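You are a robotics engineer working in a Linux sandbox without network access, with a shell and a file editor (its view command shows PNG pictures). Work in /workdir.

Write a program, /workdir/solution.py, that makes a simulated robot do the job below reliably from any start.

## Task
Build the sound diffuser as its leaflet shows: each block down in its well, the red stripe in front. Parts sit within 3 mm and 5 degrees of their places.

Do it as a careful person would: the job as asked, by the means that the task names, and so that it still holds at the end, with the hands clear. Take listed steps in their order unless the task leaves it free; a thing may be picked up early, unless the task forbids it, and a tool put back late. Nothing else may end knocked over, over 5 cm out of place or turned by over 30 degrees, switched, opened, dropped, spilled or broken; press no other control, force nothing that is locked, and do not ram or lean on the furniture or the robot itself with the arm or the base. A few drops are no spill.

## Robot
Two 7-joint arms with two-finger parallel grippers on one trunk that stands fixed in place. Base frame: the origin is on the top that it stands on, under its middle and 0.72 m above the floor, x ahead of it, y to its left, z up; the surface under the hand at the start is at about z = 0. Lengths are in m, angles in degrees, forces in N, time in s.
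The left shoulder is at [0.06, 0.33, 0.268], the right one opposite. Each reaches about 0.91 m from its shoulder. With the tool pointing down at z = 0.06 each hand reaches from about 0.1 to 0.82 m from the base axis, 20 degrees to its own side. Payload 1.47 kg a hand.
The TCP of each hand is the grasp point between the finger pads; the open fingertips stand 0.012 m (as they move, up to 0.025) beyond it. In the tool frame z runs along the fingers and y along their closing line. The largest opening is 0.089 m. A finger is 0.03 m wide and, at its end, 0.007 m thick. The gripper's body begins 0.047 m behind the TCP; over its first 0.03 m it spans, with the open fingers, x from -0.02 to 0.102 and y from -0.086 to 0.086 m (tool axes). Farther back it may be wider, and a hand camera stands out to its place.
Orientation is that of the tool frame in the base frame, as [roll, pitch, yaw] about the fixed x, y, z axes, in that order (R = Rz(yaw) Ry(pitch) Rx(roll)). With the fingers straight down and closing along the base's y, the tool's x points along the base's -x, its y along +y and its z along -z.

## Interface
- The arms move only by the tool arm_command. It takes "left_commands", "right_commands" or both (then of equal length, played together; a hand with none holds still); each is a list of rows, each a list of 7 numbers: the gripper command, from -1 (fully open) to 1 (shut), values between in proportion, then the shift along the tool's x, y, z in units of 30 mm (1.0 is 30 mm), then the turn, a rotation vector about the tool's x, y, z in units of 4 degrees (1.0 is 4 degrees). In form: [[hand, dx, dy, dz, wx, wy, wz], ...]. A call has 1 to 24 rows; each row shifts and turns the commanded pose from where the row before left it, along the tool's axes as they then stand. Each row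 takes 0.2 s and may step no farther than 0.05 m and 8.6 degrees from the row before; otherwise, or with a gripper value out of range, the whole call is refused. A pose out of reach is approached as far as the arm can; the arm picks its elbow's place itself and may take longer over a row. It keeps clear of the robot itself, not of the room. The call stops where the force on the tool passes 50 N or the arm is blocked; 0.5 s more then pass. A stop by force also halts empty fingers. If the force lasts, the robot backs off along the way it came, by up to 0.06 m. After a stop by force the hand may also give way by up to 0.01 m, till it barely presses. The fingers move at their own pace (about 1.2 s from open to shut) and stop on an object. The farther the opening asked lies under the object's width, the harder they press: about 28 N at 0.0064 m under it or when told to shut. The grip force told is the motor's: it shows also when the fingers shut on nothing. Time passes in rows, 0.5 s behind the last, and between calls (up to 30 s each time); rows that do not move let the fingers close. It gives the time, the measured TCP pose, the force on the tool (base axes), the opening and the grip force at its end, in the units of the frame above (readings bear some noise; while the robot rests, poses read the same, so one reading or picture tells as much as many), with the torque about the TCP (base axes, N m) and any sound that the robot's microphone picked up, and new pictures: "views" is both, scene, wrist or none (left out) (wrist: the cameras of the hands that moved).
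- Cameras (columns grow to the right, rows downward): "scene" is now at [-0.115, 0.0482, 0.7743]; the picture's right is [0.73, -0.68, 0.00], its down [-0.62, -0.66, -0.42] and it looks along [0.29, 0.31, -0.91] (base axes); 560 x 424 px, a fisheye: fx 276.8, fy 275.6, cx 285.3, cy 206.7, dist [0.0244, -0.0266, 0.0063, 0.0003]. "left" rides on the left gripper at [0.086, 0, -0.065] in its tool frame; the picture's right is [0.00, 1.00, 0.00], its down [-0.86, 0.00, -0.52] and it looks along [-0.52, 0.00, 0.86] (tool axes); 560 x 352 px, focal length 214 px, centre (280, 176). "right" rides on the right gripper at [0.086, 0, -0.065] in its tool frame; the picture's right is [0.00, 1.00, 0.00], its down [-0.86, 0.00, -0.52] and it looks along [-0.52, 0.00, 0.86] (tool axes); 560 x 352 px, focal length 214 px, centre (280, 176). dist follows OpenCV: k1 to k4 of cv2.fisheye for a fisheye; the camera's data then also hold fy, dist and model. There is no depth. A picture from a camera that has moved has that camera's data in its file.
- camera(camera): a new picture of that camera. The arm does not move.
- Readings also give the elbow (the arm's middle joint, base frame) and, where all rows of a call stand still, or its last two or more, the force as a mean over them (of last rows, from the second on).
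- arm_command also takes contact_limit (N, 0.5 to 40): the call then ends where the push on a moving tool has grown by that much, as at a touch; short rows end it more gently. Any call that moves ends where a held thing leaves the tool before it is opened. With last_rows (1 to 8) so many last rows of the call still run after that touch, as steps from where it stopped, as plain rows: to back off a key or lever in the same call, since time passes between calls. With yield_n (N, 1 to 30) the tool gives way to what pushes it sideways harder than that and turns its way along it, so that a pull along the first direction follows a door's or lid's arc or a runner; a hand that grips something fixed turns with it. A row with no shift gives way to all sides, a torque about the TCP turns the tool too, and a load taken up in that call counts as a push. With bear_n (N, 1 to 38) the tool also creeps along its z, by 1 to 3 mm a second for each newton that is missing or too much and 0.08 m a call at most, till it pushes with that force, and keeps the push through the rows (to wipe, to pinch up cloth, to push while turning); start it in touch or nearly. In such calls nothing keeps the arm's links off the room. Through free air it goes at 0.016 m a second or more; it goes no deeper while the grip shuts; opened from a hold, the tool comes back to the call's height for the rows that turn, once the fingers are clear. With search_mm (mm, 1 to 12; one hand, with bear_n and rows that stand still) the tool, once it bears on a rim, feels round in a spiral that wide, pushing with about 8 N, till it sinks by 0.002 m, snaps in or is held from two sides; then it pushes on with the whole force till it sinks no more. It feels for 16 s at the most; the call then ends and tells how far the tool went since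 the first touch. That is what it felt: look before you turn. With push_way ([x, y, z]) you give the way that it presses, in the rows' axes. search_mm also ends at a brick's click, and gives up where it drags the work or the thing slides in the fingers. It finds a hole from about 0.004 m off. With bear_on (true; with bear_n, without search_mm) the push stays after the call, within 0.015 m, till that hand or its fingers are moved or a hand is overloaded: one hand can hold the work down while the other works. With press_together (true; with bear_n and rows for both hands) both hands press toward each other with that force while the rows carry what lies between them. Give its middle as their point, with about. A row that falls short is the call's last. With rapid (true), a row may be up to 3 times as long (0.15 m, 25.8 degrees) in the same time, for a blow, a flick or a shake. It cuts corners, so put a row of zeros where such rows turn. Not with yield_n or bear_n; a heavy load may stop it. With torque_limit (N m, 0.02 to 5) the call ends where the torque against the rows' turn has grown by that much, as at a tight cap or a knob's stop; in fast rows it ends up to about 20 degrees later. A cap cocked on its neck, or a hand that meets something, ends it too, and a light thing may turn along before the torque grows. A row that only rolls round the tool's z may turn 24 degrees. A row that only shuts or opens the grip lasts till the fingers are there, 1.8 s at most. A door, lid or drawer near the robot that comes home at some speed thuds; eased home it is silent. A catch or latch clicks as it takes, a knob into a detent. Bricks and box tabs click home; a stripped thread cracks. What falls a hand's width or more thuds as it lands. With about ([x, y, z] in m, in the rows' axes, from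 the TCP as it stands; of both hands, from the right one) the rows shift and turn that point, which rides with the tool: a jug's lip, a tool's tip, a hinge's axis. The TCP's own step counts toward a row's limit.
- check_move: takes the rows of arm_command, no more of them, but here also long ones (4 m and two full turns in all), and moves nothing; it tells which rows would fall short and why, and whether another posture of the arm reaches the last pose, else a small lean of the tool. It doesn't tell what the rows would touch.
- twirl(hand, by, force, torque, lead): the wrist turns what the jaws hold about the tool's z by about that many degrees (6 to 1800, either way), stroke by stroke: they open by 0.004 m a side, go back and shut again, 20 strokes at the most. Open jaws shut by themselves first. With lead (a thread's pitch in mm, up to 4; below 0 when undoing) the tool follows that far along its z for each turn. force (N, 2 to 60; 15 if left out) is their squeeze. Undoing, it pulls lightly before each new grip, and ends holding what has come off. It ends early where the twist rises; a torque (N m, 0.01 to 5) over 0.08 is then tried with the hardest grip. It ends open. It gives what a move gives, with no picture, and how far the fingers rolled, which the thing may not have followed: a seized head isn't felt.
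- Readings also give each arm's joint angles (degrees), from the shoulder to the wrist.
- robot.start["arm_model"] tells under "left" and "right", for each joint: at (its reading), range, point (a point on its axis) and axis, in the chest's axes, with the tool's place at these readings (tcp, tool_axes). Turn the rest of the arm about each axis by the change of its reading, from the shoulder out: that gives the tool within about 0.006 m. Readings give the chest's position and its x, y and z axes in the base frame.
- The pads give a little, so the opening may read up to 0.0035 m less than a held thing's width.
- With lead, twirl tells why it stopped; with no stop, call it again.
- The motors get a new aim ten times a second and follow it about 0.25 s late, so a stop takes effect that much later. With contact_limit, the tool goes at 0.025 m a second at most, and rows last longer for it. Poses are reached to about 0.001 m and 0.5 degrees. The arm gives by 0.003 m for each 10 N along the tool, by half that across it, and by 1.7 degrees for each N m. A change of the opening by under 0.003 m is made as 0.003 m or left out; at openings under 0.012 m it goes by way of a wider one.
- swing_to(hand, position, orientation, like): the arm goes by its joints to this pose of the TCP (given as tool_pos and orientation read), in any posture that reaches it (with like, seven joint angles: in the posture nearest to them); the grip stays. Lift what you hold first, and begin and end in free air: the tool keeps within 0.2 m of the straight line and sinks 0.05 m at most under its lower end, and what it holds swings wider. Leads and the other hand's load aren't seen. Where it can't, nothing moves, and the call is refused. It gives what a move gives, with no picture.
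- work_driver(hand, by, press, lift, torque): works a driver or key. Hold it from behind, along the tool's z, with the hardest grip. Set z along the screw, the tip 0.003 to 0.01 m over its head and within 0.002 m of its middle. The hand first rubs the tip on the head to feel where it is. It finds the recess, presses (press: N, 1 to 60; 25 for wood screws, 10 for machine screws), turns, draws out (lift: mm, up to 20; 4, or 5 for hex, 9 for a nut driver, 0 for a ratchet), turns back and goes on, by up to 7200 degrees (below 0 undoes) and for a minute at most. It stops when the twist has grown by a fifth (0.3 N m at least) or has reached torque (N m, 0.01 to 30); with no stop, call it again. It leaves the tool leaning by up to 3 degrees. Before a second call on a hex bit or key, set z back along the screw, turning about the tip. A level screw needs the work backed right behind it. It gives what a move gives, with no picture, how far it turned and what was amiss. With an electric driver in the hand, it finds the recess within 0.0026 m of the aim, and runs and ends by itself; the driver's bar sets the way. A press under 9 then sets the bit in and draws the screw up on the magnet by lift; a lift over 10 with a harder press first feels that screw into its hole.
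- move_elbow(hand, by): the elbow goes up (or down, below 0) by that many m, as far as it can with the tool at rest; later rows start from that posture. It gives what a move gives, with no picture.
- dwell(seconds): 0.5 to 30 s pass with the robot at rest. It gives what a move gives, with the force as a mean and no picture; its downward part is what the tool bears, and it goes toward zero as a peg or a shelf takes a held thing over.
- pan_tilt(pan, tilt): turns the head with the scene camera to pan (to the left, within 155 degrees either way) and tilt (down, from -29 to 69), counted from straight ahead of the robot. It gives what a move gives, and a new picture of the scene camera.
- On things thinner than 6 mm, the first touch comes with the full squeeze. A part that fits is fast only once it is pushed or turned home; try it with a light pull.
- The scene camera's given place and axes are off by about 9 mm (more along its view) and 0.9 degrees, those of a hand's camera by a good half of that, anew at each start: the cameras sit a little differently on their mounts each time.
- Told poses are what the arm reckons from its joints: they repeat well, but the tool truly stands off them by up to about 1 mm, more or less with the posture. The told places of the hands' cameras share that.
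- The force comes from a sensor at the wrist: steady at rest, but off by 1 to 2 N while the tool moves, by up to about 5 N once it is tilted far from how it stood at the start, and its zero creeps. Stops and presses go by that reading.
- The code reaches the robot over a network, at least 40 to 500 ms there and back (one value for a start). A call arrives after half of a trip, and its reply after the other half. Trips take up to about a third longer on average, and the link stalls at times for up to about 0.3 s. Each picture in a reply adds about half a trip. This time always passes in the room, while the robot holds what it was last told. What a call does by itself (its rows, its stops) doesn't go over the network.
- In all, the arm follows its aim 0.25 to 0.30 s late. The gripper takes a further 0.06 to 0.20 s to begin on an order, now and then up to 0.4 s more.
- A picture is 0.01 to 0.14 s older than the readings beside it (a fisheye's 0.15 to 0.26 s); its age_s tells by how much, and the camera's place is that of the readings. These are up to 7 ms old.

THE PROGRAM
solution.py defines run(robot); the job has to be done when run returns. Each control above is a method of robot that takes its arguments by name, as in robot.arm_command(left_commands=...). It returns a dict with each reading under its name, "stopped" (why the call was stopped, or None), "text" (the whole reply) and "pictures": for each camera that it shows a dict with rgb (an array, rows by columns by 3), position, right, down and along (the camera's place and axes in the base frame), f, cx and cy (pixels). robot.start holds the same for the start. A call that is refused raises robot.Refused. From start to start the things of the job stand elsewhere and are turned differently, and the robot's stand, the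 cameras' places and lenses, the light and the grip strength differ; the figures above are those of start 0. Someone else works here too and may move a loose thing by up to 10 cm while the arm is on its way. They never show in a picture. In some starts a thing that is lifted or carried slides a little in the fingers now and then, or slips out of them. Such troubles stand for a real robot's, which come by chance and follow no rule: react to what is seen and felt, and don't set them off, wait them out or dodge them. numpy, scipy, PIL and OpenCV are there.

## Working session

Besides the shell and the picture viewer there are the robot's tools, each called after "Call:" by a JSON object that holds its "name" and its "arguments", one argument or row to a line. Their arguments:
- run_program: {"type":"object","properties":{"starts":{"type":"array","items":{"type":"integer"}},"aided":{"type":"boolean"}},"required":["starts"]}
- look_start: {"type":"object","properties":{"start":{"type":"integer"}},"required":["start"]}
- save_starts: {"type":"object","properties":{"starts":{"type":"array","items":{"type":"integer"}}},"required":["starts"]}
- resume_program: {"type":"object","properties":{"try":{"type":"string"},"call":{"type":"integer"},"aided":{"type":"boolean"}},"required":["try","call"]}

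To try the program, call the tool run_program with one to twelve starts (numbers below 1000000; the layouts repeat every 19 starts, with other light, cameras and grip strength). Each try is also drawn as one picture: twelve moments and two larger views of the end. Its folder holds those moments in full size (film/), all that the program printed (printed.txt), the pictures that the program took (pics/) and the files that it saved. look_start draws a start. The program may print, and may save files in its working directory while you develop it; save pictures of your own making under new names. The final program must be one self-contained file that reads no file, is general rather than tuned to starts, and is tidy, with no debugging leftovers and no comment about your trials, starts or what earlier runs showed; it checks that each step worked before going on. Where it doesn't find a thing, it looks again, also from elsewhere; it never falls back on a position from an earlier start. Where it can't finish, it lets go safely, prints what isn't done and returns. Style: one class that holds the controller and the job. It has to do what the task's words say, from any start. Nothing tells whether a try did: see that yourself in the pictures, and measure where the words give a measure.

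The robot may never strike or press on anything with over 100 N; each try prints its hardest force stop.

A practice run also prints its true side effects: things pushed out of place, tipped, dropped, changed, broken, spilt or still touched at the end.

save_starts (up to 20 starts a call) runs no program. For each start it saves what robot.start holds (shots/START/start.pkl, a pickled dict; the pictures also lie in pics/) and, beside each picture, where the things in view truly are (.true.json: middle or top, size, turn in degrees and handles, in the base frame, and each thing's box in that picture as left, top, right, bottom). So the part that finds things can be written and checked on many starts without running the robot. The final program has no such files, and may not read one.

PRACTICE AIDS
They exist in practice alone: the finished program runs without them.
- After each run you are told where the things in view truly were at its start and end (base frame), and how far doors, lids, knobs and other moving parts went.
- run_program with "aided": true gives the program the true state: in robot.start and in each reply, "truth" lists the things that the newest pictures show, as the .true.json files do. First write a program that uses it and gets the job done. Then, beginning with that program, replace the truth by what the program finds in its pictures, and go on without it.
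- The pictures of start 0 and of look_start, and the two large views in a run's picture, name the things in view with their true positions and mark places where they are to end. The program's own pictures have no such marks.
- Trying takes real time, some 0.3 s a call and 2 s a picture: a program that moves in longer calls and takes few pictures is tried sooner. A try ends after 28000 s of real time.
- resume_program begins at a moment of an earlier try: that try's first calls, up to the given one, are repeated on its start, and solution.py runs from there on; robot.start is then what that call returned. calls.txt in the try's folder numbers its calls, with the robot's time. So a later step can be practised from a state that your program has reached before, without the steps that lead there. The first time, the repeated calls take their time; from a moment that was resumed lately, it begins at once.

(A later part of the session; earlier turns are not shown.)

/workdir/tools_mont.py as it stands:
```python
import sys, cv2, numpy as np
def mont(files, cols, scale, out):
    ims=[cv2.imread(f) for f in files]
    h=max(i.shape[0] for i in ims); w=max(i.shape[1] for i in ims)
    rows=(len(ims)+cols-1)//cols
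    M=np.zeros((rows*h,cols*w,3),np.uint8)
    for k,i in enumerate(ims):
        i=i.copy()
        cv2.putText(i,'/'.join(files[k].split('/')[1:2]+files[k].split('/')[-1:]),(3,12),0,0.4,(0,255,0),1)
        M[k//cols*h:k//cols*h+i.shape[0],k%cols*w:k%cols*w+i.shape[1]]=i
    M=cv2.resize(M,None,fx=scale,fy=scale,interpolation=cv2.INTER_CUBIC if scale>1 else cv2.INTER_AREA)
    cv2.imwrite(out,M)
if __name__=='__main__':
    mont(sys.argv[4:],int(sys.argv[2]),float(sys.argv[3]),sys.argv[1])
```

View /workdir/tmp/d.png

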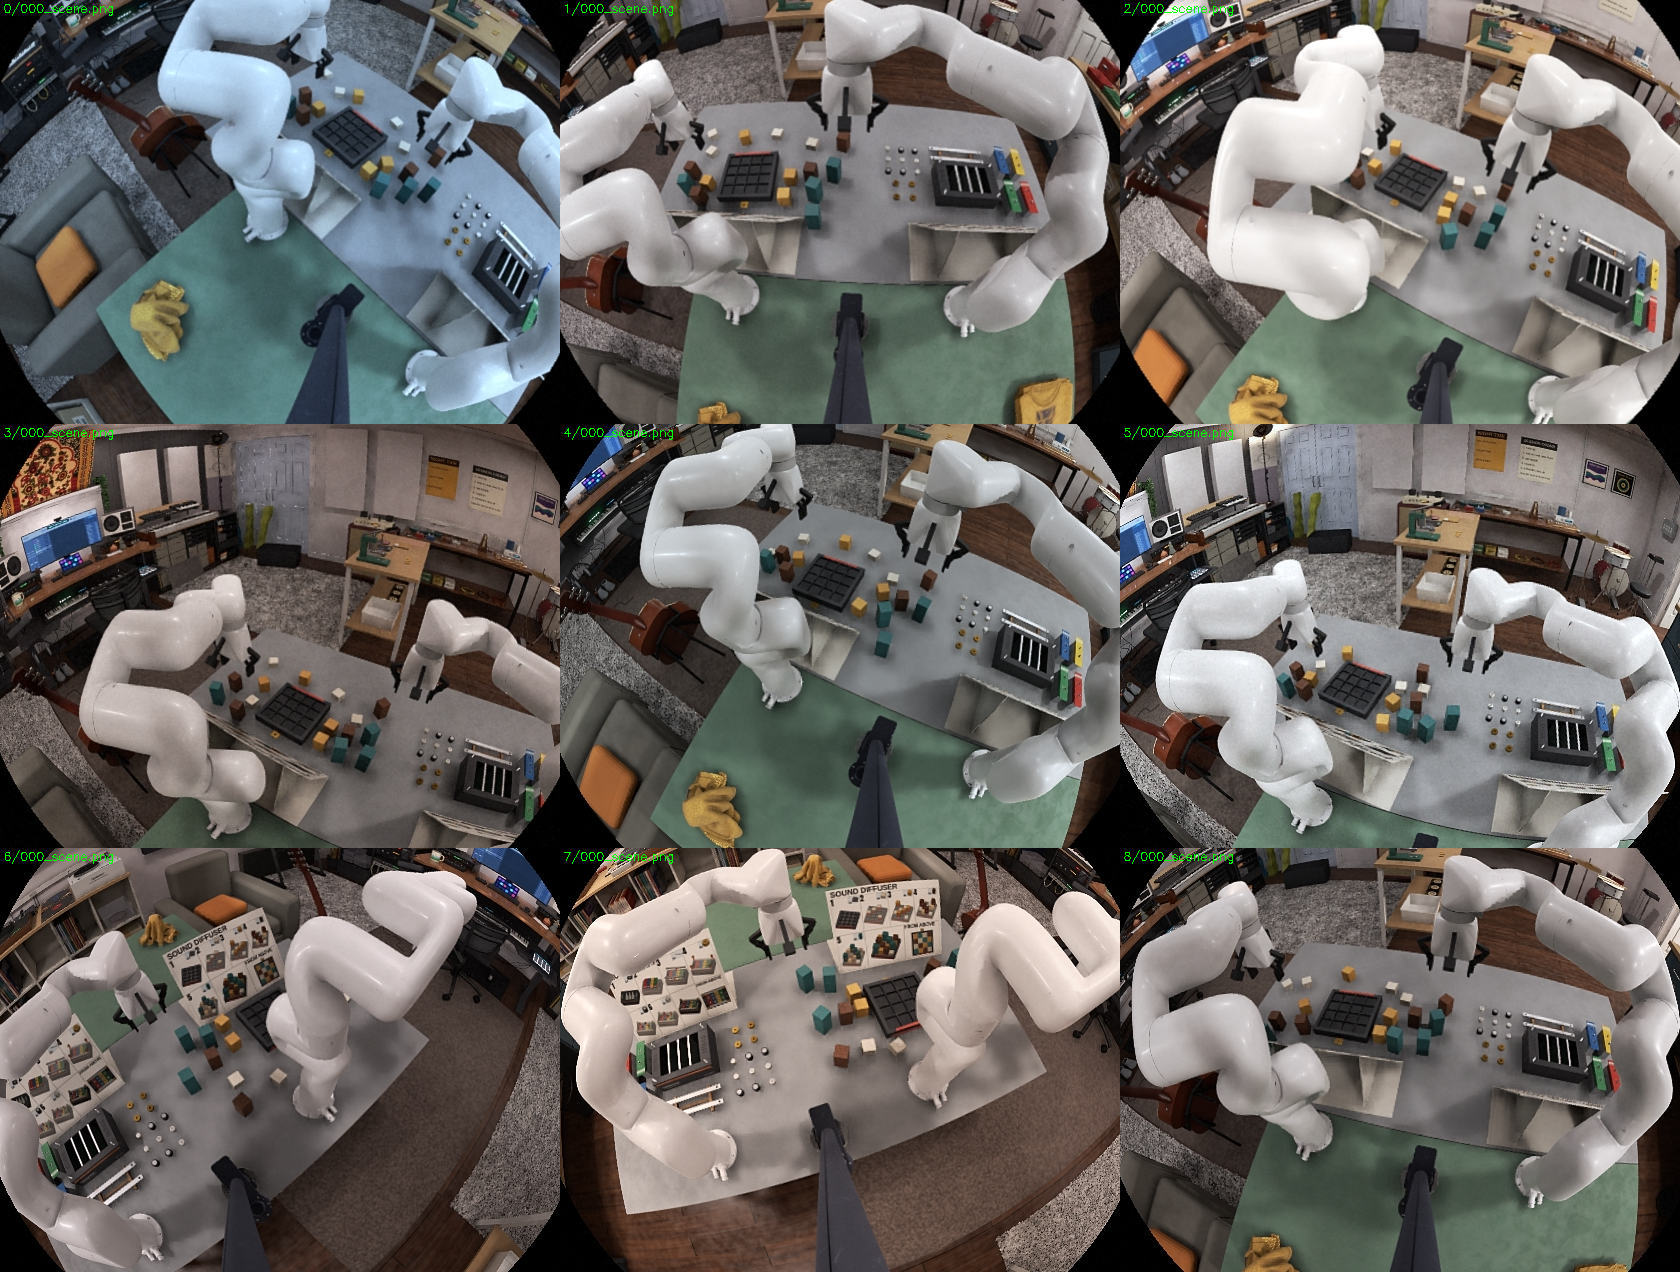

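View /workdir/tmp/f.png

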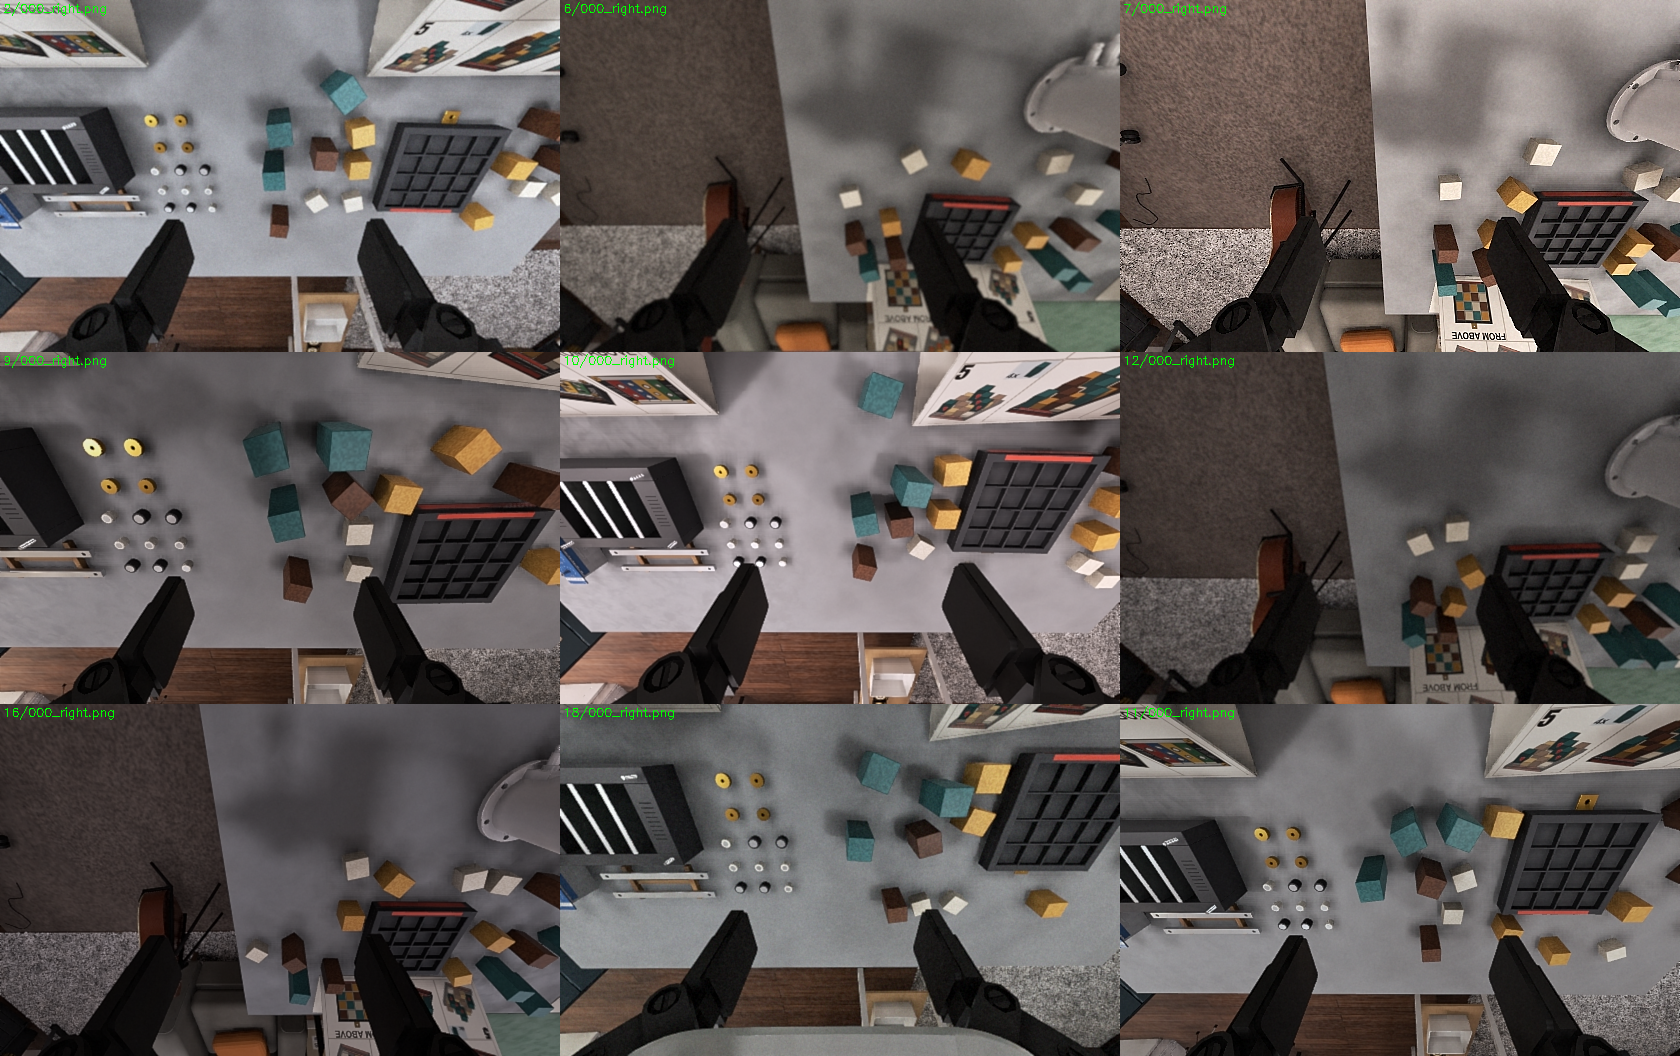

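```bash
cd /workdir; python3 - <<'E'
import json,pickle,numpy as np
for s in range(19):
    T={}
    for c in ['scene','left','right']:
        for t in json.load(open(f'shots/{s}/pics/000_{c}.true.json'))['things']:
            T[(t['name'],tuple(t['centre']))]=t
    b=[t for t in T.values() if 'board' in t['name']][0]
    sh=np.array([0.06,0.33 if b['centre'][1]>0 else -0.33])
    bl=[t for t in T.values() if 'block' in t['name']]
    ds=sorted([(round(float(np.linalg.norm(np.array(t['centre'][:2])-sh)),3),t['name'][0],t['centre'][:2]) for t in bl])
    P=np.array([t['centre'][:2] for t in bl]); D=np.linalg.norm(P[:,None]-P[None],axis=2)+np.eye(len(P))
    print(s,len(T),ds[:2],ds[-2:],'min sep',D.min().round(3))
E
python3 - <<'E'
import cv2,numpy as np
a=cv2.imread('/workdir/shots/7/pics/000_scene.png')[20:140,250:400]
b=cv2.imread('/workdir/shots/2/pics/000_left.png')[0:120,20:540]
a=cv2.resize(a,None,fx=6,fy=6,interpolation=cv2.INTER_CUBIC); b=cv2.resize(b,None,fx=3,fy=3,interpolation=cv2.INTER_CUBIC)
M=np.zeros((a.shape[0]+b.shape[0],b.shape[1],3),np.uint8); M[:a.shape[0],:a.shape[1]]=a; M[a.shape[0]:]=b
cv2.imwrite('/workdir/tmp/a.png',M)
E
```

```text
0 16 [(0.367, 't', [0.384, 0.157]), (0.37, 'y', [0.414, 0.223])] [(0.652, 'b', [0.66, 0.076]), (0.734, 'w', [0.709, 0.673])] min sep 0.064
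1 16 [(0.347, 'y', [0.394, 0.237]), (0.387, 'b', [0.375, 0.554])] [(0.641, 'b', [0.64, 0.058]), (0.707, 'w', [0.703, 0.625])] min sep 0.065
2 16 [(0.351, 't', [0.364, 0.154]), (0.403, 'y', [0.443, 0.206])] [(0.647, 'w', [0.593, 0.696]), (0.657, 'b', [0.656, 0.054])] min sep 0.059
3 16 [(0.372, 'y', [0.416, 0.223]), (0.379, 'b', [0.377, 0.537])] [(0.636, 'b', [0.645, 0.081]), (0.679, 'w', [0.69, 0.584])] min sep 0.067
4 16 [(0.358, 'y', [0.403, 0.229]), (0.387, 't', [0.397, 0.139])] [(0.635, 'b', [0.628, 0.045]), (0.64, 'w', [0.642, 0.597])] min sep 0.065
5 16 [(0.355, 'y', [0.401, 0.233]), (0.393, 't', [0.415, 0.162])] [(0.632, 'y', [0.671, 0.492]), (0.723, 'w', [0.69, 0.685])] min sep 0.064
6 16 [(0.127, 'w', [0.182, -0.295]), (0.185, 'y', [0.18, -0.471])] [(0.476, 'b', [0.372, -0.69]), (0.501, 't', [0.44, -0.657])] min sep 0.07
7 16 [(0.138, 'w', [0.189, -0.281]), (0.175, 'w', [0.139, -0.486])] [(0.453, 't', [0.48, -0.161]), (0.475, 't', [0.427, -0.632])] min sep 0.057
8 16 [(0.378, 't', [0.4, 0.164]), (0.383, 'y', [0.428, 0.224])] [(0.646, 'y', [0.697, 0.437]), (0.653, 'w', [0.605, 0.69])] min sep 0.066
9 16 [(0.365, 'y', [0.424, 0.309]), (0.401, 't', [0.413, 0.139])] [(0.663, 'w', [0.657, 0.619]), (0.664, 'w', [0.603, 0.712])] min sep 0.069
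10 16 [(0.376, 'y', [0.42, 0.22]), (0.394, 'b', [0.409, 0.512])] [(0.634, 'w', [0.641, 0.585]), (0.706, 'w', [0.687, 0.655])] min sep 0.07
11 16 [(0.358, 'y', [0.4, 0.219]), (0.382, 'b', [0.39, 0.522])] [(0.696, 'w', [0.638, 0.717]), (0.696, 'w', [0.716, 0.563])] min sep 0.069
12 16 [(0.157, 'w', [0.208, -0.277]), (0.229, 'w', [0.276, -0.254])] [(0.477, 'b', [0.441, -0.617]), (0.512, 't', [0.418, -0.696])] min sep 0.061
13 16 [(0.35, 'y', [0.395, 0.23]), (0.384, 'b', [0.387, 0.532])] [(0.636, 'w', [0.658, 0.546]), (0.651, 'b', [0.689, 0.164])] min sep 0.068
14 16 [(0.353, 'y', [0.398, 0.227]), (0.386, 'b', [0.39, 0.531])] [(0.625, 'b', [0.663, 0.166]), (0.65, 'w', [0.604, 0.685])] min sep 0.072
15 16 [(0.373, 'y', [0.416, 0.219]), (0.39, 't', [0.408, 0.153])] [(0.641, 'w', [0.66, 0.555]), (0.66, 'w', [0.603, 0.705])] min sep 0.066
16 16 [(0.138, 'w', [0.194, -0.363]), (0.146, 'w', [0.203, -0.299])] [(0.533, 't', [0.462, -0.68]), (0.56, 'w', [0.395, -0.779])] min sep 0.065
17 16 [(0.362, 'y', [0.413, 0.248]), (0.382, 't', [0.401, 0.158])] [(0.686, 'w', [0.622, 0.723]), (0.688, 'w', [0.7, 0.582])] min sep 0.064
18 16 [(0.372, 'y', [0.419, 0.234]), (0.418, 't', [0.444, 0.166])] [(0.642, 'b', [0.667, 0.12]), (0.68, 'w', [0.611, 0.729])] min sep 0.061
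```

View /workdir/tmp/a.png

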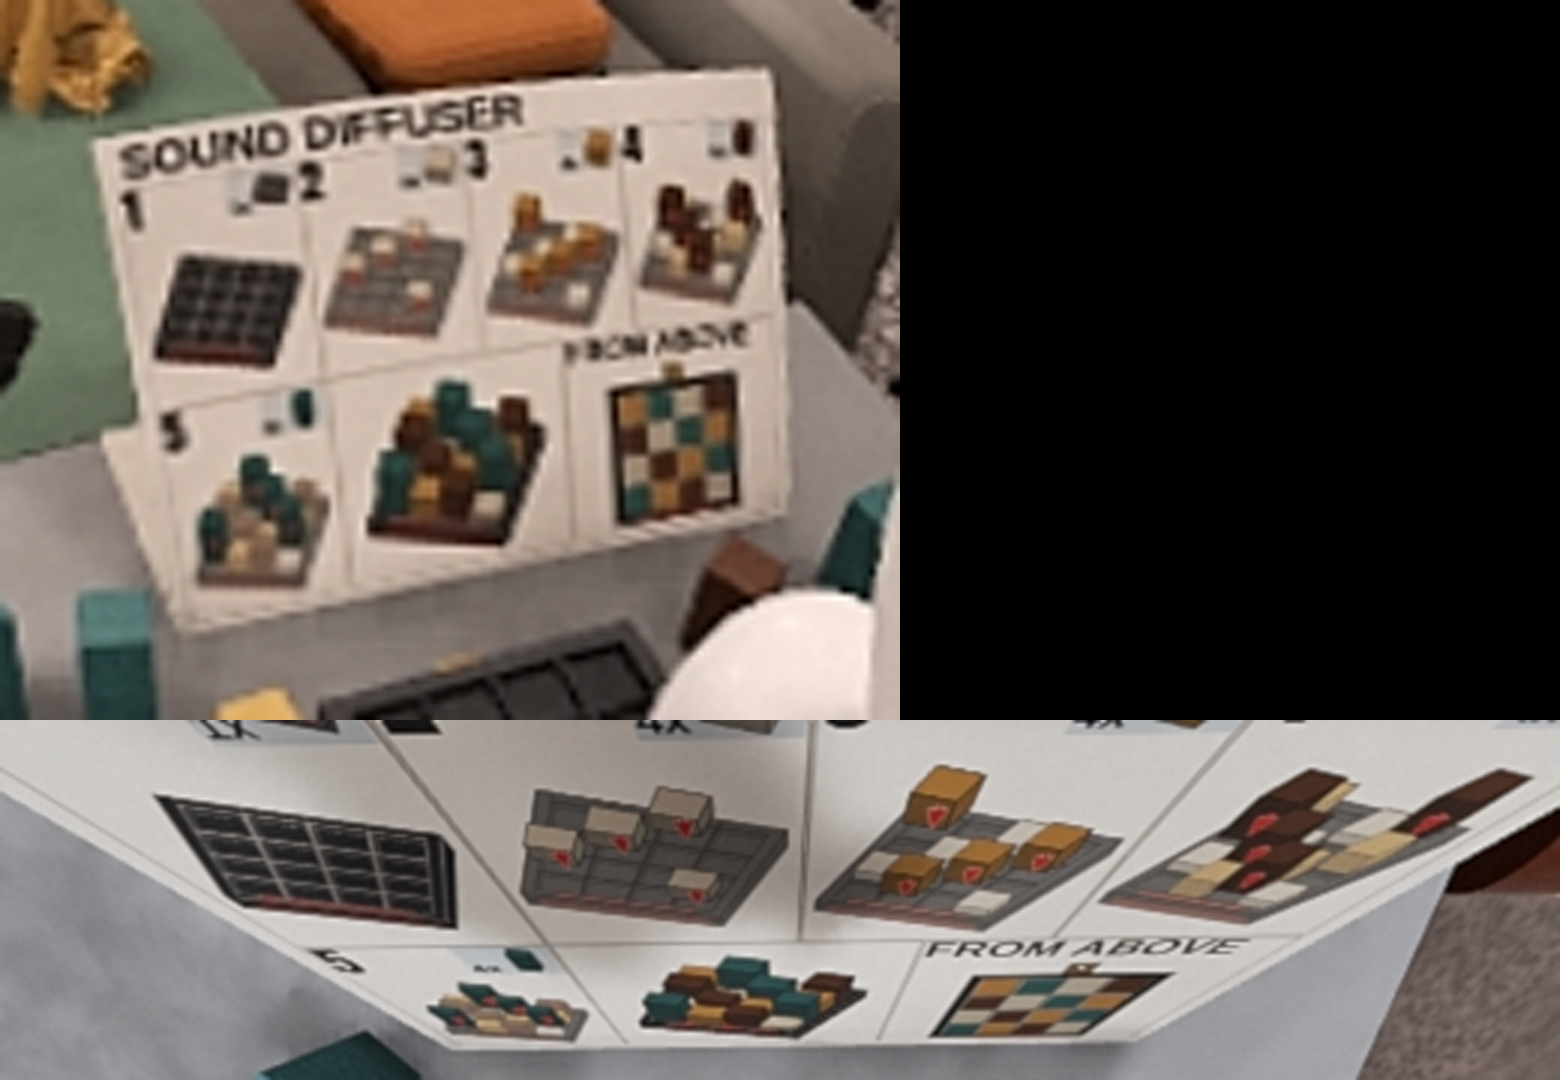

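Call:
{"name": "look_start", "arguments": {
  "start": 10
}}

```text
time_s: 0.0
left_tool_pos: [0.4126, 0.4901, 0.2634]
left_orientation: [180.0, 0.0, 179.9]
left_contact_force: [0.0, 0.0, 0.0]
left_torque: [0.0, 0.0, 0.0]
left_opening: 0.0888
left_grasp_force: 0.1
left_joint angles: [-43.3, -17.9, 16.9, 128.5, 5.5, 68.8, 150.7]
left_elbow: [0.0399, 0.2899, 0.5621]
right_tool_pos: [0.3901, 0.0384, 0.3356]
right_orientation: [180.0, 0.1, -180.0]
right_contact_force: [0.0, 0.0, 0.0]
right_torque: [0.0, 0.0, 0.0]
right_opening: 0.0888
right_grasp_force: 0.1
right_joint angles: [44.2, 3.1, 4.1, 95.7, -0.3, 81.1, -131.7]
right_elbow: [0.1059, -0.2797, 0.5579]
chest position: [0.0001, -0.0001, 0.2679]
chest axes: [[1.0, 0.0, 0.0], [0.0, 1.0, 0.0], [0.0, 0.0, 1.0]]
head pan, tilt: [48.2, 68.8]
pictures: runs/003_start10/pics/000_scene.png, runs/003_start10/pics/000_right.png, runs/003_start10/pics/000_left.png
```

View /workdir/runs/003_start10/pics/000_left.png

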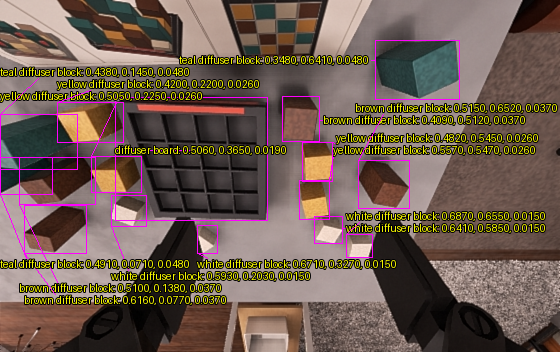

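```bash
cd /workdir; cat > devlib.py <<'E'
import numpy as np, cv2, pickle, json
from scipy.spatial.transform import Rotation as Rot
def load(s): return pickle.load(open(f'/workdir/shots/{s}/start.pkl','rb'))
def truth(s):
    T={}
    for c in ['scene','left','right']:
        for t in json.load(open(f'/workdir/shots/{s}/pics/000_{c}.true.json'))['things']:
            T[(t['name'],tuple(t['centre']))]=t
    return list(T.values())
def axes(p): return np.array([p['right'],p['down'],p['along']],float)
def ray(p,uv):
    uv=np.atleast_2d(np.array(uv,float))
    x=(uv[:,0]-p['cx'])/p['f']; y=(uv[:,1]-p['cy'])/p.get('fy',p['f'])
    if p.get('model')=='fisheye':
        td=np.hypot(x,y); t=td.copy(); k=p['dist']
        for _ in range(10): t=td/(1+k[0]*t**2+k[1]*t**4+k[2]*t**6+k[3]*t**8)
        s=np.sin(t)/np.maximum(td,1e-9); d=np.stack([x*s,y*s,np.cos(t)],1)
    else: d=np.stack([x,y,np.ones_like(x)],1)
    return d@axes(p)
def onz(p,uv,z=0):
    d=ray(p,uv); return np.array(p['position'])+d*((z-p['position'][2])/d[:,2])[:,None]
def proj(p,P):
    c=(np.atleast_2d(P)-p['position'])@axes(p).T
    if p.get('model')=='fisheye':
        r=np.hypot(c[:,0],c[:,1]); t=np.arctan2(r,c[:,2]); k=p['dist']
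        td=t*(1+k[0]*t**2+k[1]*t**4+k[2]*t**6+k[3]*t**8); s=td/np.maximum(r,1e-9)
        return np.stack([p['cx']+p['f']*c[:,0]*s,p['cy']+p['fy']*c[:,1]*s],1)
    return np.stack([p['cx']+p['f']*c[:,0]/c[:,2],p['cy']+p['f']*c[:,1]/c[:,2]],1)
E
python3 - <<'E'
from devlib import *
np.set_printoptions(precision=3,suppress=True)
d=load(0); p=d['pictures']['left']
print('bottom',onz(p,[[150/2.5,141/2.5],[848/2.5,150/2.5]]))
d=load(7); p=d['pictures']['scene']
uv=np.array([[185,635],[790,515],[90,140],[770,70]])/6+[250,20]-0.5
B=onz(p,uv[:2]); print(B,np.linalg.norm(B[0]-B[1]))
u=(B[1]-B[0]); u/=np.linalg.norm(u); n=np.array([-u[1],u[0],0])
from scipy.optimize import least_squares
def f(x):
    up=np.array([0,0,1])*x[0]+n*x[1]
    return (proj(p,B+up)-uv[2:]).ravel()
r=least_squares(f,[0.25,0.05]); print(r.x,r.fun)
for s in range(19):
    d=load(s); print(s,d['left_joint angles'],d['right_joint angles'],d['text'].split('\n')[-1],[round(d['pictures'][c]['f'],1) for c in ['left','right','scene']])
E
```

```text
bottom [[0.321 0.178 0.   ]
 [0.326 0.594 0.   ]]
[[ 0.521 -0.216  0.   ]
 [ 0.507 -0.635  0.   ]] 0.4190750010273746
[0.256 0.157] [ 1.036 -0.042 -0.409 -0.131]
0 [-40.6, -20.1, 11.0, 124.9, 3.9, 74.8, 148.8] [43.9, 19.8, 3.5, 86.3, -1.2, 73.9, -132.5] head pan, tilt: [46.9, 65.1] [213.8, 213.8, 276.8]
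1 [-39.8, -18.3, 12.8, 128.1, 4.3, 69.9, 150.9] [43.1, 2.3, 4.4, 93.2, -0.2, 84.6, -132.4] head pan, tilt: [4.0, 59.0] [213.8, 213.8, 276.8]
2 [-49.2, -40.2, 22.3, 129.7, 14.1, 88.5, 147.7] [45.5, 5.3, 4.2, 90.5, -0.4, 84.1, -130.2] head pan, tilt: [31.3, 52.5] [213.8, 213.8, 276.8]
3 [-32.0, -23.6, 3.2, 132.1, 1.5, 71.3, 150.7] [18.7, 21.4, 21.4, 83.5, -7.9, 76.6, -139.3] head pan, tilt: [31.1, 34.1] [213.8, 213.8, 276.8]
4 [-37.3, -16.2, 13.4, 115.7, 3.8, 80.0, 154.9] [46.4, 7.3, 4.6, 87.4, -0.6, 85.4, -129.0] head pan, tilt: [26.0, 59.0] [213.8, 213.8, 276.8]
5 [-49.8, -14.7, 24.3, 125.9, 6.5, 67.6, 151.2] [23.3, 17.2, 16.9, 89.0, -5.1, 74.6, -139.1] head pan, tilt: [17.5, 36.9] [213.8, 213.8, 276.8]
6 [37.6, 23.6, 7.4, 86.0, -3.2, 70.5, -134.6] [-79.5, -15.4, -8.0, 116.0, -2.2, 79.3, 93.2] head pan, tilt: [-42.2, 58.7] [213.8, 213.8, 276.8]
7 [37.0, 14.5, 7.1, 93.9, -1.9, 71.7, -135.7] [-79.8, -15.2, -8.0, 122.3, -2.2, 72.8, 93.1] head pan, tilt: [-19.0, 66.8] [213.8, 213.8, 276.8]
8 [-46.2, -22.6, 11.8, 125.3, 4.7, 77.0, 143.7] [34.4, 12.3, 8.6, 85.4, -1.8, 82.5, -137.0] head pan, tilt: [13.0, 58.3] [213.8, 213.8, 276.8]
9 [-57.3, -49.2, 23.1, 143.1, 17.4, 84.0, 136.4] [40.8, 16.9, 4.7, 91.1, -1.4, 72.0, -134.2] head pan, tilt: [17.2, 66.2] [213.8, 213.8, 276.8]
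10 [-43.3, -17.9, 16.9, 128.5, 5.5, 68.8, 150.7] [44.2, 3.1, 4.1, 95.7, -0.3, 81.1, -131.7] head pan, tilt: [48.2, 68.8] [213.8, 213.8, 276.8]
11 [-33.2, -25.1, 10.6, 120.6, 4.4, 84.2, 155.8] [45.8, 5.7, 4.4, 95.5, -0.5, 78.8, -129.7] head pan, tilt: [19.7, 41.6] [213.8, 213.8, 276.8]
12 [42.6, 18.5, 4.2, 83.6, -1.4, 77.9, -133.1] [-87.9, -15.0, -0.9, 123.3, -0.2, 71.7, 91.4] head pan, tilt: [-30.9, 49.0] [213.8, 213.8, 276.8]
13 [-38.2, -23.0, 3.7, 122.3, 1.5, 80.6, 145.0] [42.9, 18.9, 3.8, 87.8, -1.2, 73.4, -133.0] head pan, tilt: [12.1, 64.6] [213.8, 213.8, 276.8]
14 [73.6, -66.7, -38.6, 126.6, -37.6, 109.8, -138.7] [43.2, 19.1, 4.0, 84.1, -1.3, 76.8, -132.8] head pan, tilt: [18.8, 37.0] [213.8, 213.8, 276.8]
15 [-36.6, -16.7, 5.9, 117.2, 1.8, 79.4, 148.6] [45.6, 5.7, 4.5, 100.7, -0.5, 73.6, -129.8] head pan, tilt: [46.9, 41.9] [213.8, 213.8, 276.8]
16 [43.5, 2.0, 4.3, 97.9, -0.2, 80.1, -132.4] [-79.7, -15.4, -8.0, 119.9, -2.2, 75.4, 93.1] head pan, tilt: [-35.7, 57.1] [213.8, 213.8, 276.8]
17 [-27.8, -15.8, 5.9, 119.4, 1.6, 76.3, 157.5] [32.0, 10.4, 9.7, 92.1, -1.8, 77.8, -138.1] head pan, tilt: [46.6, 43.6] [213.8, 213.8, 276.8]
18 [-53.1, -26.3, 17.7, 121.8, 7.8, 83.3, 141.8] [30.5, 8.5, 9.8, 90.0, -1.5, 81.6, -139.6] head pan, tilt: [49.1, 38.5] [213.8, 213.8, 276.8]
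```

```bash
cd /workdir; cat > base_dev.py <<'E'
import numpy as np, pickle, time
from scipy.spatial.transform import Rotation as Rot
np.set_printoptions(precision=4,suppress=True,linewidth=160)
def down(yaw,tilt=0.0,roll=0.0):
    c,s=np.cos(np.radians(yaw)),np.sin(np.radians(yaw))
    R=np.array([[c,s,0],[s,-c,0],[0,0,-1.0]])
    return R@Rot.from_euler('yx',[tilt,roll],degrees=True).as_matrix()
class Dev:
    def __init__(s,robot):
        s.r=robot; s.last=robot.start; s.grip={'left':-1.0,'right':-1.0}; s.log=[]
    def pose(s,h):
        return np.array(s.last[h+'_tool_pos']),Rot.from_euler('xyz',s.last[h+'_orientation'],degrees=True).as_matrix()
    def rows(s,h,p,R,step=0.045,turn=8.0,grip=None,frm=None):
        p0,R0=frm or s.pose(h); w=Rot.from_matrix(R0.T@R).as_rotvec()
        n=max(1,int(np.ceil(max(np.linalg.norm(p-p0)/step,np.degrees(np.linalg.norm(w))/turn))))
        g=s.grip[h] if grip is None else grip; out=[]
        for k in range(n):
            Rk=R0@Rot.from_rotvec(w*k/n).as_matrix()
            out.append([g]+list(Rk.T@(p-p0)/n/0.03)+list(np.degrees(w)/n/4))
        return out
    def cmd(s,h,rows,**kw):
        s.last=s.r.arm_command(**{h+'_commands':rows},**kw); s.grip[h]=rows[-1][0]; s.log.append(s.last); return s.last
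    def move(s,h,p,R,views='none',step=0.045,grip=None,hold=0,**kw):
        p=np.array(p,float); rows=s.rows(h,p,R,step=step,grip=grip); rows+=[[rows[-1][0],0,0,0,0,0,0]]*hold
        while rows:
            s.cmd(h,rows[:24],views=views if len(rows)<=24 else 'none',**kw); rows=rows[24:]
            if s.last['stopped']: break
        q,Q=s.pose(h)
        print(h,'t',s.last['time_s'],'err',(q-p)*1000,np.degrees(Rot.from_matrix(Q@R.T).as_rotvec()).round(2),'j',s.last[h+'_joint angles'],'F',s.last[h+'_contact_force'],s.last['stopped'])
        return s.last
    def save(s): pickle.dump(s.log,open('log.pkl','wb'))
E
cat base_dev.py > solution.py; cat >> solution.py <<'E'
def run(robot):
    d=Dev(robot)
    print([m for m in dir(robot) if not m.startswith('_')])
    print(robot.start.get('truth') and len(robot.start['truth']))
    h='left'
    d.move(h,[0.50,0.37,0.2],down(180),'wrist')
    d.move(h,[0.52,0.37,0.12],down(180),'wrist')
    d.move(h,[0.48,0.42,0.15],down(90),'wrist')
    d.move(h,[0.48,0.42,0.25],down(90),'wrist')
    d.move(h,[0.48,0.37,0.25],down(0),'wrist')
    print(d.last['text'])
    d.move(h,[0.45,0.37,0.12],down(0),'wrist')
    d.move(h,[0.42,0.5,0.2],down(0,-25),'wrist')
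    d.move(h,[0.48,0.33,0.15],down(-90),'wrist')
    d.move(h,[0.5,0.33,0.2],down(0),'none',grip=-0.2)
    print(d.last['left_opening'])
    d.move('right',[0.5,0.05,0.28],down(-90,-35),'both')
    r=robot.check_move(left_commands=d.rows(h,np.array([0.709,0.673,0.03]),down(0),step=0.2))
    print(r)
    r=robot.check_move(left_commands=d.rows(h,np.array([0.609,0.673,0.03]),down(0),step=0.2))
    print(r)
    d.save()
E
```

```text
(no output)
```

Call:
{"name": "run_program", "arguments": {
  "starts": [0],
  "aided": true
}}

```text
start 0: the program ran to its end; ended at 30 s after 12 calls; force stops 0; side effects: mr leaflet is still touched; picture: runs/004_start0/film.png
truly, at the start (base frame, m): diffuser board middle [0.484, 0.367, 0.019], turned 87.0 degrees; white diffuser block middle [0.693, 0.285, 0.015], turned 169.0 degrees; white diffuser block middle [0.655, 0.55, 0.015], turned 127.0 degrees; white diffuser block middle [0.609, 0.195, 0.015], turned 108.0 degrees; white diffuser block middle [0.709, 0.673, 0.015], turned 85.0 degrees; yellow diffuser block middle [0.482, 0.196, 0.026], turned 46.0 degrees; yellow diffuser block middle [0.685, 0.476, 0.026], turned -49.0 degrees; yellow diffuser block middle [0.414, 0.223, 0.026], turned 86.0 degrees; yellow diffuser block middle [0.503, 0.533, 0.026], turned 81.0 degrees; brown diffuser block middle [0.509, 0.118, 0.037], turned 83.0 degrees; brown diffuser block middle [0.429, 0.544, 0.037], turned 79.0 degrees; brown diffuser block middle [0.66, 0.076, 0.037], turned 92.0 degrees; brown diffuser block middle [0.511, 0.612, 0.037], turned 68.0 degrees; teal diffuser block middle [0.384, 0.157, 0.048], turned 110.0 degrees; teal diffuser block middle [0.501, 0.027, 0.048], turned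 91.0 degrees; teal diffuser block middle [0.416, 0.607, 0.048], turned 100.0 degrees
truly, at the end (base frame, m): diffuser board middle [0.484, 0.367, 0.019], turned 87.0 degrees; white diffuser block middle [0.693, 0.285, 0.015], turned 169.0 degrees; white diffuser block middle [0.655, 0.55, 0.015], turned 127.0 degrees; white diffuser block middle [0.609, 0.195, 0.015], turned 108.0 degrees; white diffuser block middle [0.709, 0.673, 0.015], turned 85.0 degrees; yellow diffuser block middle [0.482, 0.196, 0.026], turned 46.0 degrees; yellow diffuser block middle [0.685, 0.476, 0.026], turned -49.0 degrees; yellow diffuser block middle [0.414, 0.223, 0.026], turned 86.0 degrees; yellow diffuser block middle [0.503, 0.533, 0.026], turned 81.0 degrees; brown diffuser block middle [0.509, 0.118, 0.037], turned 83.0 degrees; brown diffuser block middle [0.429, 0.544, 0.037], turned 79.0 degrees; brown diffuser block middle [0.66, 0.076, 0.037], turned 92.0 degrees; brown diffuser block middle [0.511, 0.612, 0.037], turned 68.0 degrees; teal diffuser block middle [0.384, 0.157, 0.048], turned 110.0 degrees; teal diffuser block middle [0.501, 0.027, 0.048], turned 91.0 degrees; teal diffuser block middle [0.416, 0.607, 0.048], turned 100.0 degrees
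: [0.0, 0.096]}], 'pictures': {}}
{'stopped': None, 'text': 'every row is in reach', 'every row is in reach': '', 'truth': [{'name': 'diffuser board', 'centre': [0.484, 0.367, 0.019], 'size': [0.2, 0.224, 0.038], 'yaw': 87.0, 'tilt': 0, 'foot_top_z': [0.0, 0.038]}, {'name': 'white diffuser block', 'centre': [0.693, 0.285, 0.015], 'size': [0.04, 0.04, 0.03], 'yaw': 169.0, 'tilt': 0, 'foot_top_z': [0.0, 0.03]}, {'name': 'white diffuser block', 'centre': [0.655, 0.55, 0.015], 'size': [0.04, 0.04, 0.03], 'yaw': 127.0, 'tilt': 0, 'foot_top_z': [0.0, 0.03]}, {'name': 'white diffuser block', 'centre': [0.609, 0.195, 0.015], 'size': [0.04, 0.04, 0.03], 'yaw': 108.0, 'tilt': 0, 'foot_top_z': [0.0, 0.03]}, {'name': 'white diffuser block', 'centre': [0.709, 0.673, 0.015], 'size': [0.04, 0.04, 0.03], 'yaw': 85.0, 'tilt': 0, 'foot_top_z': [0.0, 0.03]}, {'name': 'yellow diffuser block', 'centre': [0.482, 0.196, 0.026], 'size': [0.04, 0.04, 0.052], 'yaw': 46.0, 'tilt': 0, 'foot_top_z': [0.0, 0.052]}, {'name': 'yellow diffuser block', 'centre': [0.685, 0.476, 0.026], 'size': [0.04, 0.04, 0.052], 'yaw': -49.0, 'tilt': 0, 'foot_top_z': [0.0, 0.052]}, {'name': 'yellow diffuser block', 'centre': [0.414, 0.223, 0.026], 'size': [0.04, 0.04, 0.052], 'yaw': 86.0, 'tilt': 0, 'foot_top_z': [0.0, 0.052]}, {'name': 'yellow diffuser block', 'centre': [0.503, 0.533, 0.026], 'size': [0.04, 0.04, 0.052], 'yaw': 81.0, 'tilt': 0, 'foot_top_z': [0.0, 0.052]}, {'name': 'brown diffuser block', 'centre': [0.509, 0.118, 0.037], 'size': [0.04, 0.04, 0.074], 'yaw': 83.0, 'tilt': 0, 'foot_top_z': [0.0, 0.074]}, {'name': 'brown diffuser block', 'centre': [0.429, 0.544, 0.037], 'size': [0.04, 0.04, 0.074], 'yaw': 79.0, 'tilt': 0, 'foot_top_z': [0.0, 0.074]}, {'name': 'brown diffuser block', 'centre': [0.66, 0.076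, 0.037], 'size': [0.04, 0.04, 0.074], 'yaw': 92.0, 'tilt': 0, 'foot_top_z': [0.0, 0.074]}, {'name': 'brown diffuser block', 'centre': [0.511, 0.612, 0.037], 'size': [0.04, 0.04, 0.074], 'yaw': 68.0, 'tilt': 0, 'foot_top_z': [0.0, 0.074]}, {'name': 'teal diffuser block', 'centre': [0.384, 0.157, 0.048], 'size': [0.04, 0.04, 0.096], 'yaw': 110.0, 'tilt': 0, 'foot_top_z': [0.0, 0.096]}, {'name': 'teal diffuser block', 'centre': [0.501, 0.027, 0.048], 'size': [0.04, 0.04, 0.096], 'yaw': 91.0, 'tilt': 0, 'foot_top_z': [0.0, 0.096]}, {'name': 'teal diffuser block', 'centre': [0.416, 0.607, 0.048], 'size': [0.04, 0.04, 0.096], 'yaw': 100.0, 'tilt': 0, 'foot_top_z': [0.0, 0.096]}], 'pictures': {}}
```

```bash
cd /workdir/runs/004_start0; cut -c1-330 printed.txt; ls . pics film; cat calls.txt | cut -c1-150; cd /workdir; python3 tools_mont.py tmp/a.png 3 1 runs/004_start0/pics/00[1-9]*.png runs/004_start0/pics/01*.png
```

```text
['Refused', 'start']
16
left t 1.9 err [-0.1 -0.7 -0.3] [ 0.1  0.1 -0.1] j [-32.4, -3.9, 26.8, 125.7, 2.0, 57.9, 173.3] F [-0.1, 0.4, -0.7] None
left t 3.8 err [0.1 0.3 0.5] [-0.  0.  0.] j [-8.1, 7.0, 3.2, 127.6, -0.5, 45.4, 175.4] F [-0.2, 0.0, 0.2] None
left t 7.5 err [-0.7  0.3 -0.1] [-0.3 -0.2  0. ] j [-13.5, -1.9, 1.2, 132.9, 0.5, 48.9, 77.4] F [0.1, 0.0, -0.1] None
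left t 9.3 err [-0.3 -0.7  0.6] [ 0.2 -0.1  0.2] j [-13.3, -8.6, 1.3, 122.6, 0.1, 65.8, 78.1] F [0.2, 0.1, -0.1] None
left t 12.9 err [ 0.2 -0.2  0.2] [ 0.1  0.1 -0. ] j [-4.1, -9.8, -1.2, 123.8, -0.3, 66.0, -5.2] F [-0.1, 0.0, 0.2] None
time_s: 12.9
left_tool_pos: [0.4802, 0.3698, 0.2502]
left_orientation: [-179.9, 0.1, 0.0]
left_contact_force: [-0.1, 0.0, 0.2]
left_torque: [0.0, -0.01, -0.01]
left_opening: 0.0887
left_grasp_force: 0.0
left_joint angles: [-4.1, -9.8, -1.2, 123.8, -0.3, 66.0, -5.2]
left_elbow: [0.0617, 0.331, 0.5659]
right_tool_pos: [0.4538, 0.089, 0.2589]
right_orientation: [180.0, 0.0, -179.9]
right_contact_force: [0.0, -0.1, 0.2]
right_torque: [0.0, 0.0, 0.0]
right_opening: 0.0887
right_grasp_force: 0.1
right_joint angles: [43.9, 19.8, 3.6, 86.3, -1.3, 73.9, -132.5]
right_elbow: [0.1651, -0.225, 0.5261]
left joints allow a turn about the tool's z of: [170.0, -180.0]
chest position: [-0.0, 0.0001, 0.2678]
chest axes: [[1.0, 0.0, 0.0], [0.0, 1.0, 0.0], [0.0, 0.0, 1.0]]
head pan, tilt: [46.9, 65.1]
left t 14.7 err [ 0.3 -0.2  0.2] [0.1 0.2 0.1] j [-4.3, -5.0, -1.5, 142.0, -0.3, 43.2, -5.5] F [-0.4, -0.2, -0.2] None
left t 16.7 err [ 0.5 -0.1 -0.8] [-0.18 -0.3  -0.22] j [-11.6, 7.0, -9.1, 112.2, -7.5, 84.2, -18.8] F [0.0, -0.2, 0.0] None
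left t 20.3 err [-0.3  0.8 -0.1] [ 0.3  0.2 -0.3] j [-0.6, -3.4, 0.6, 134.4, -0.3, 49.2, -90.1] F [-0.1, 0.1, 0.1] None
left t 23.9 err [0.5 0.  0.1] [-0.2 -0.1  0.3] j [-3.1, -3.7, 2.9, 125.9, 0.5, 57.7, -0.1] F [0.0, -0.1, 0.0] None
0.0529
right t 28.1 err [-14.2  11.7  -4.8] [ -8.66   7.52 -26.41] j [-34.2, 56.5, 98.6, 107.2, -55.9, 62.0, -167.0] F [-1.1, -0.5, -1.6] stopped in row 10 (right hand): the arm was blocked (upper arm on something outside); the commanded pose is now the measured one
{'stopped': None, 'text': 'left hand would fall short: row 3 (row 3: the arm is stretched; short by 0.012 m and 0.0 degrees; no clear posture reaches the last pose from here; it does with the tool turned by [11.0, -11.0, 0.0] degrees about the base axes)', 'left hand would fall short': 'row 3 (row 3: the arm is stretched; short 
{'stopped': None, 'text': 'every row is in reach', 'every row is in reach': '', 'truth': [{'name': 'diffuser board', 'centre': [0.484, 0.367, 0.019], 'size': [0.2, 0.224, 0.038], 'yaw': 87.0, 'tilt': 0, 'foot_top_z': [0.0, 0.038]}, {'name': 'white diffuser block', 'centre': [0.693, 0.285, 0.015], 'size': [0.04, 0.04, 0.03], 'yaw
.:
calls.txt
film
film.png
log.pkl
pics
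printed.txt
solution.py

film:
00_0s.png
01_0s.png
02_7s.png
03_7s.png
04_13s.png
05_13s.png
06_20s.png
07_20s.png
08_28s.png
09_28s.png
10_30s.png
11_30s.png

pics:
000_left.json
000_left.png
000_right.json
000_right.png
000_scene.json
000_scene.png
001_left.json
001_left.png
002_left.json
002_left.png
003_left.json
003_left.png
005_left.json
005_left.png
006_left.json
006_left.png
008_left.json
008_left.png
009_left.json
009_left.png
010_left.json
010_left.png
013_right.json
013_right.png
013_scene.json
013_scene.png
1 1.9 s arm_command
2 3.8 s arm_command
3 7.5 s arm_command
4 9.3 s arm_command
5 12.9 s arm_command
6 14.7 s arm_command
7 16.7 s arm_command
8 20.3 s arm_command
9 23.9 s arm_command
10 28.1 s arm_command
11 28.9 s check_move
12 29.4 s check_move
```

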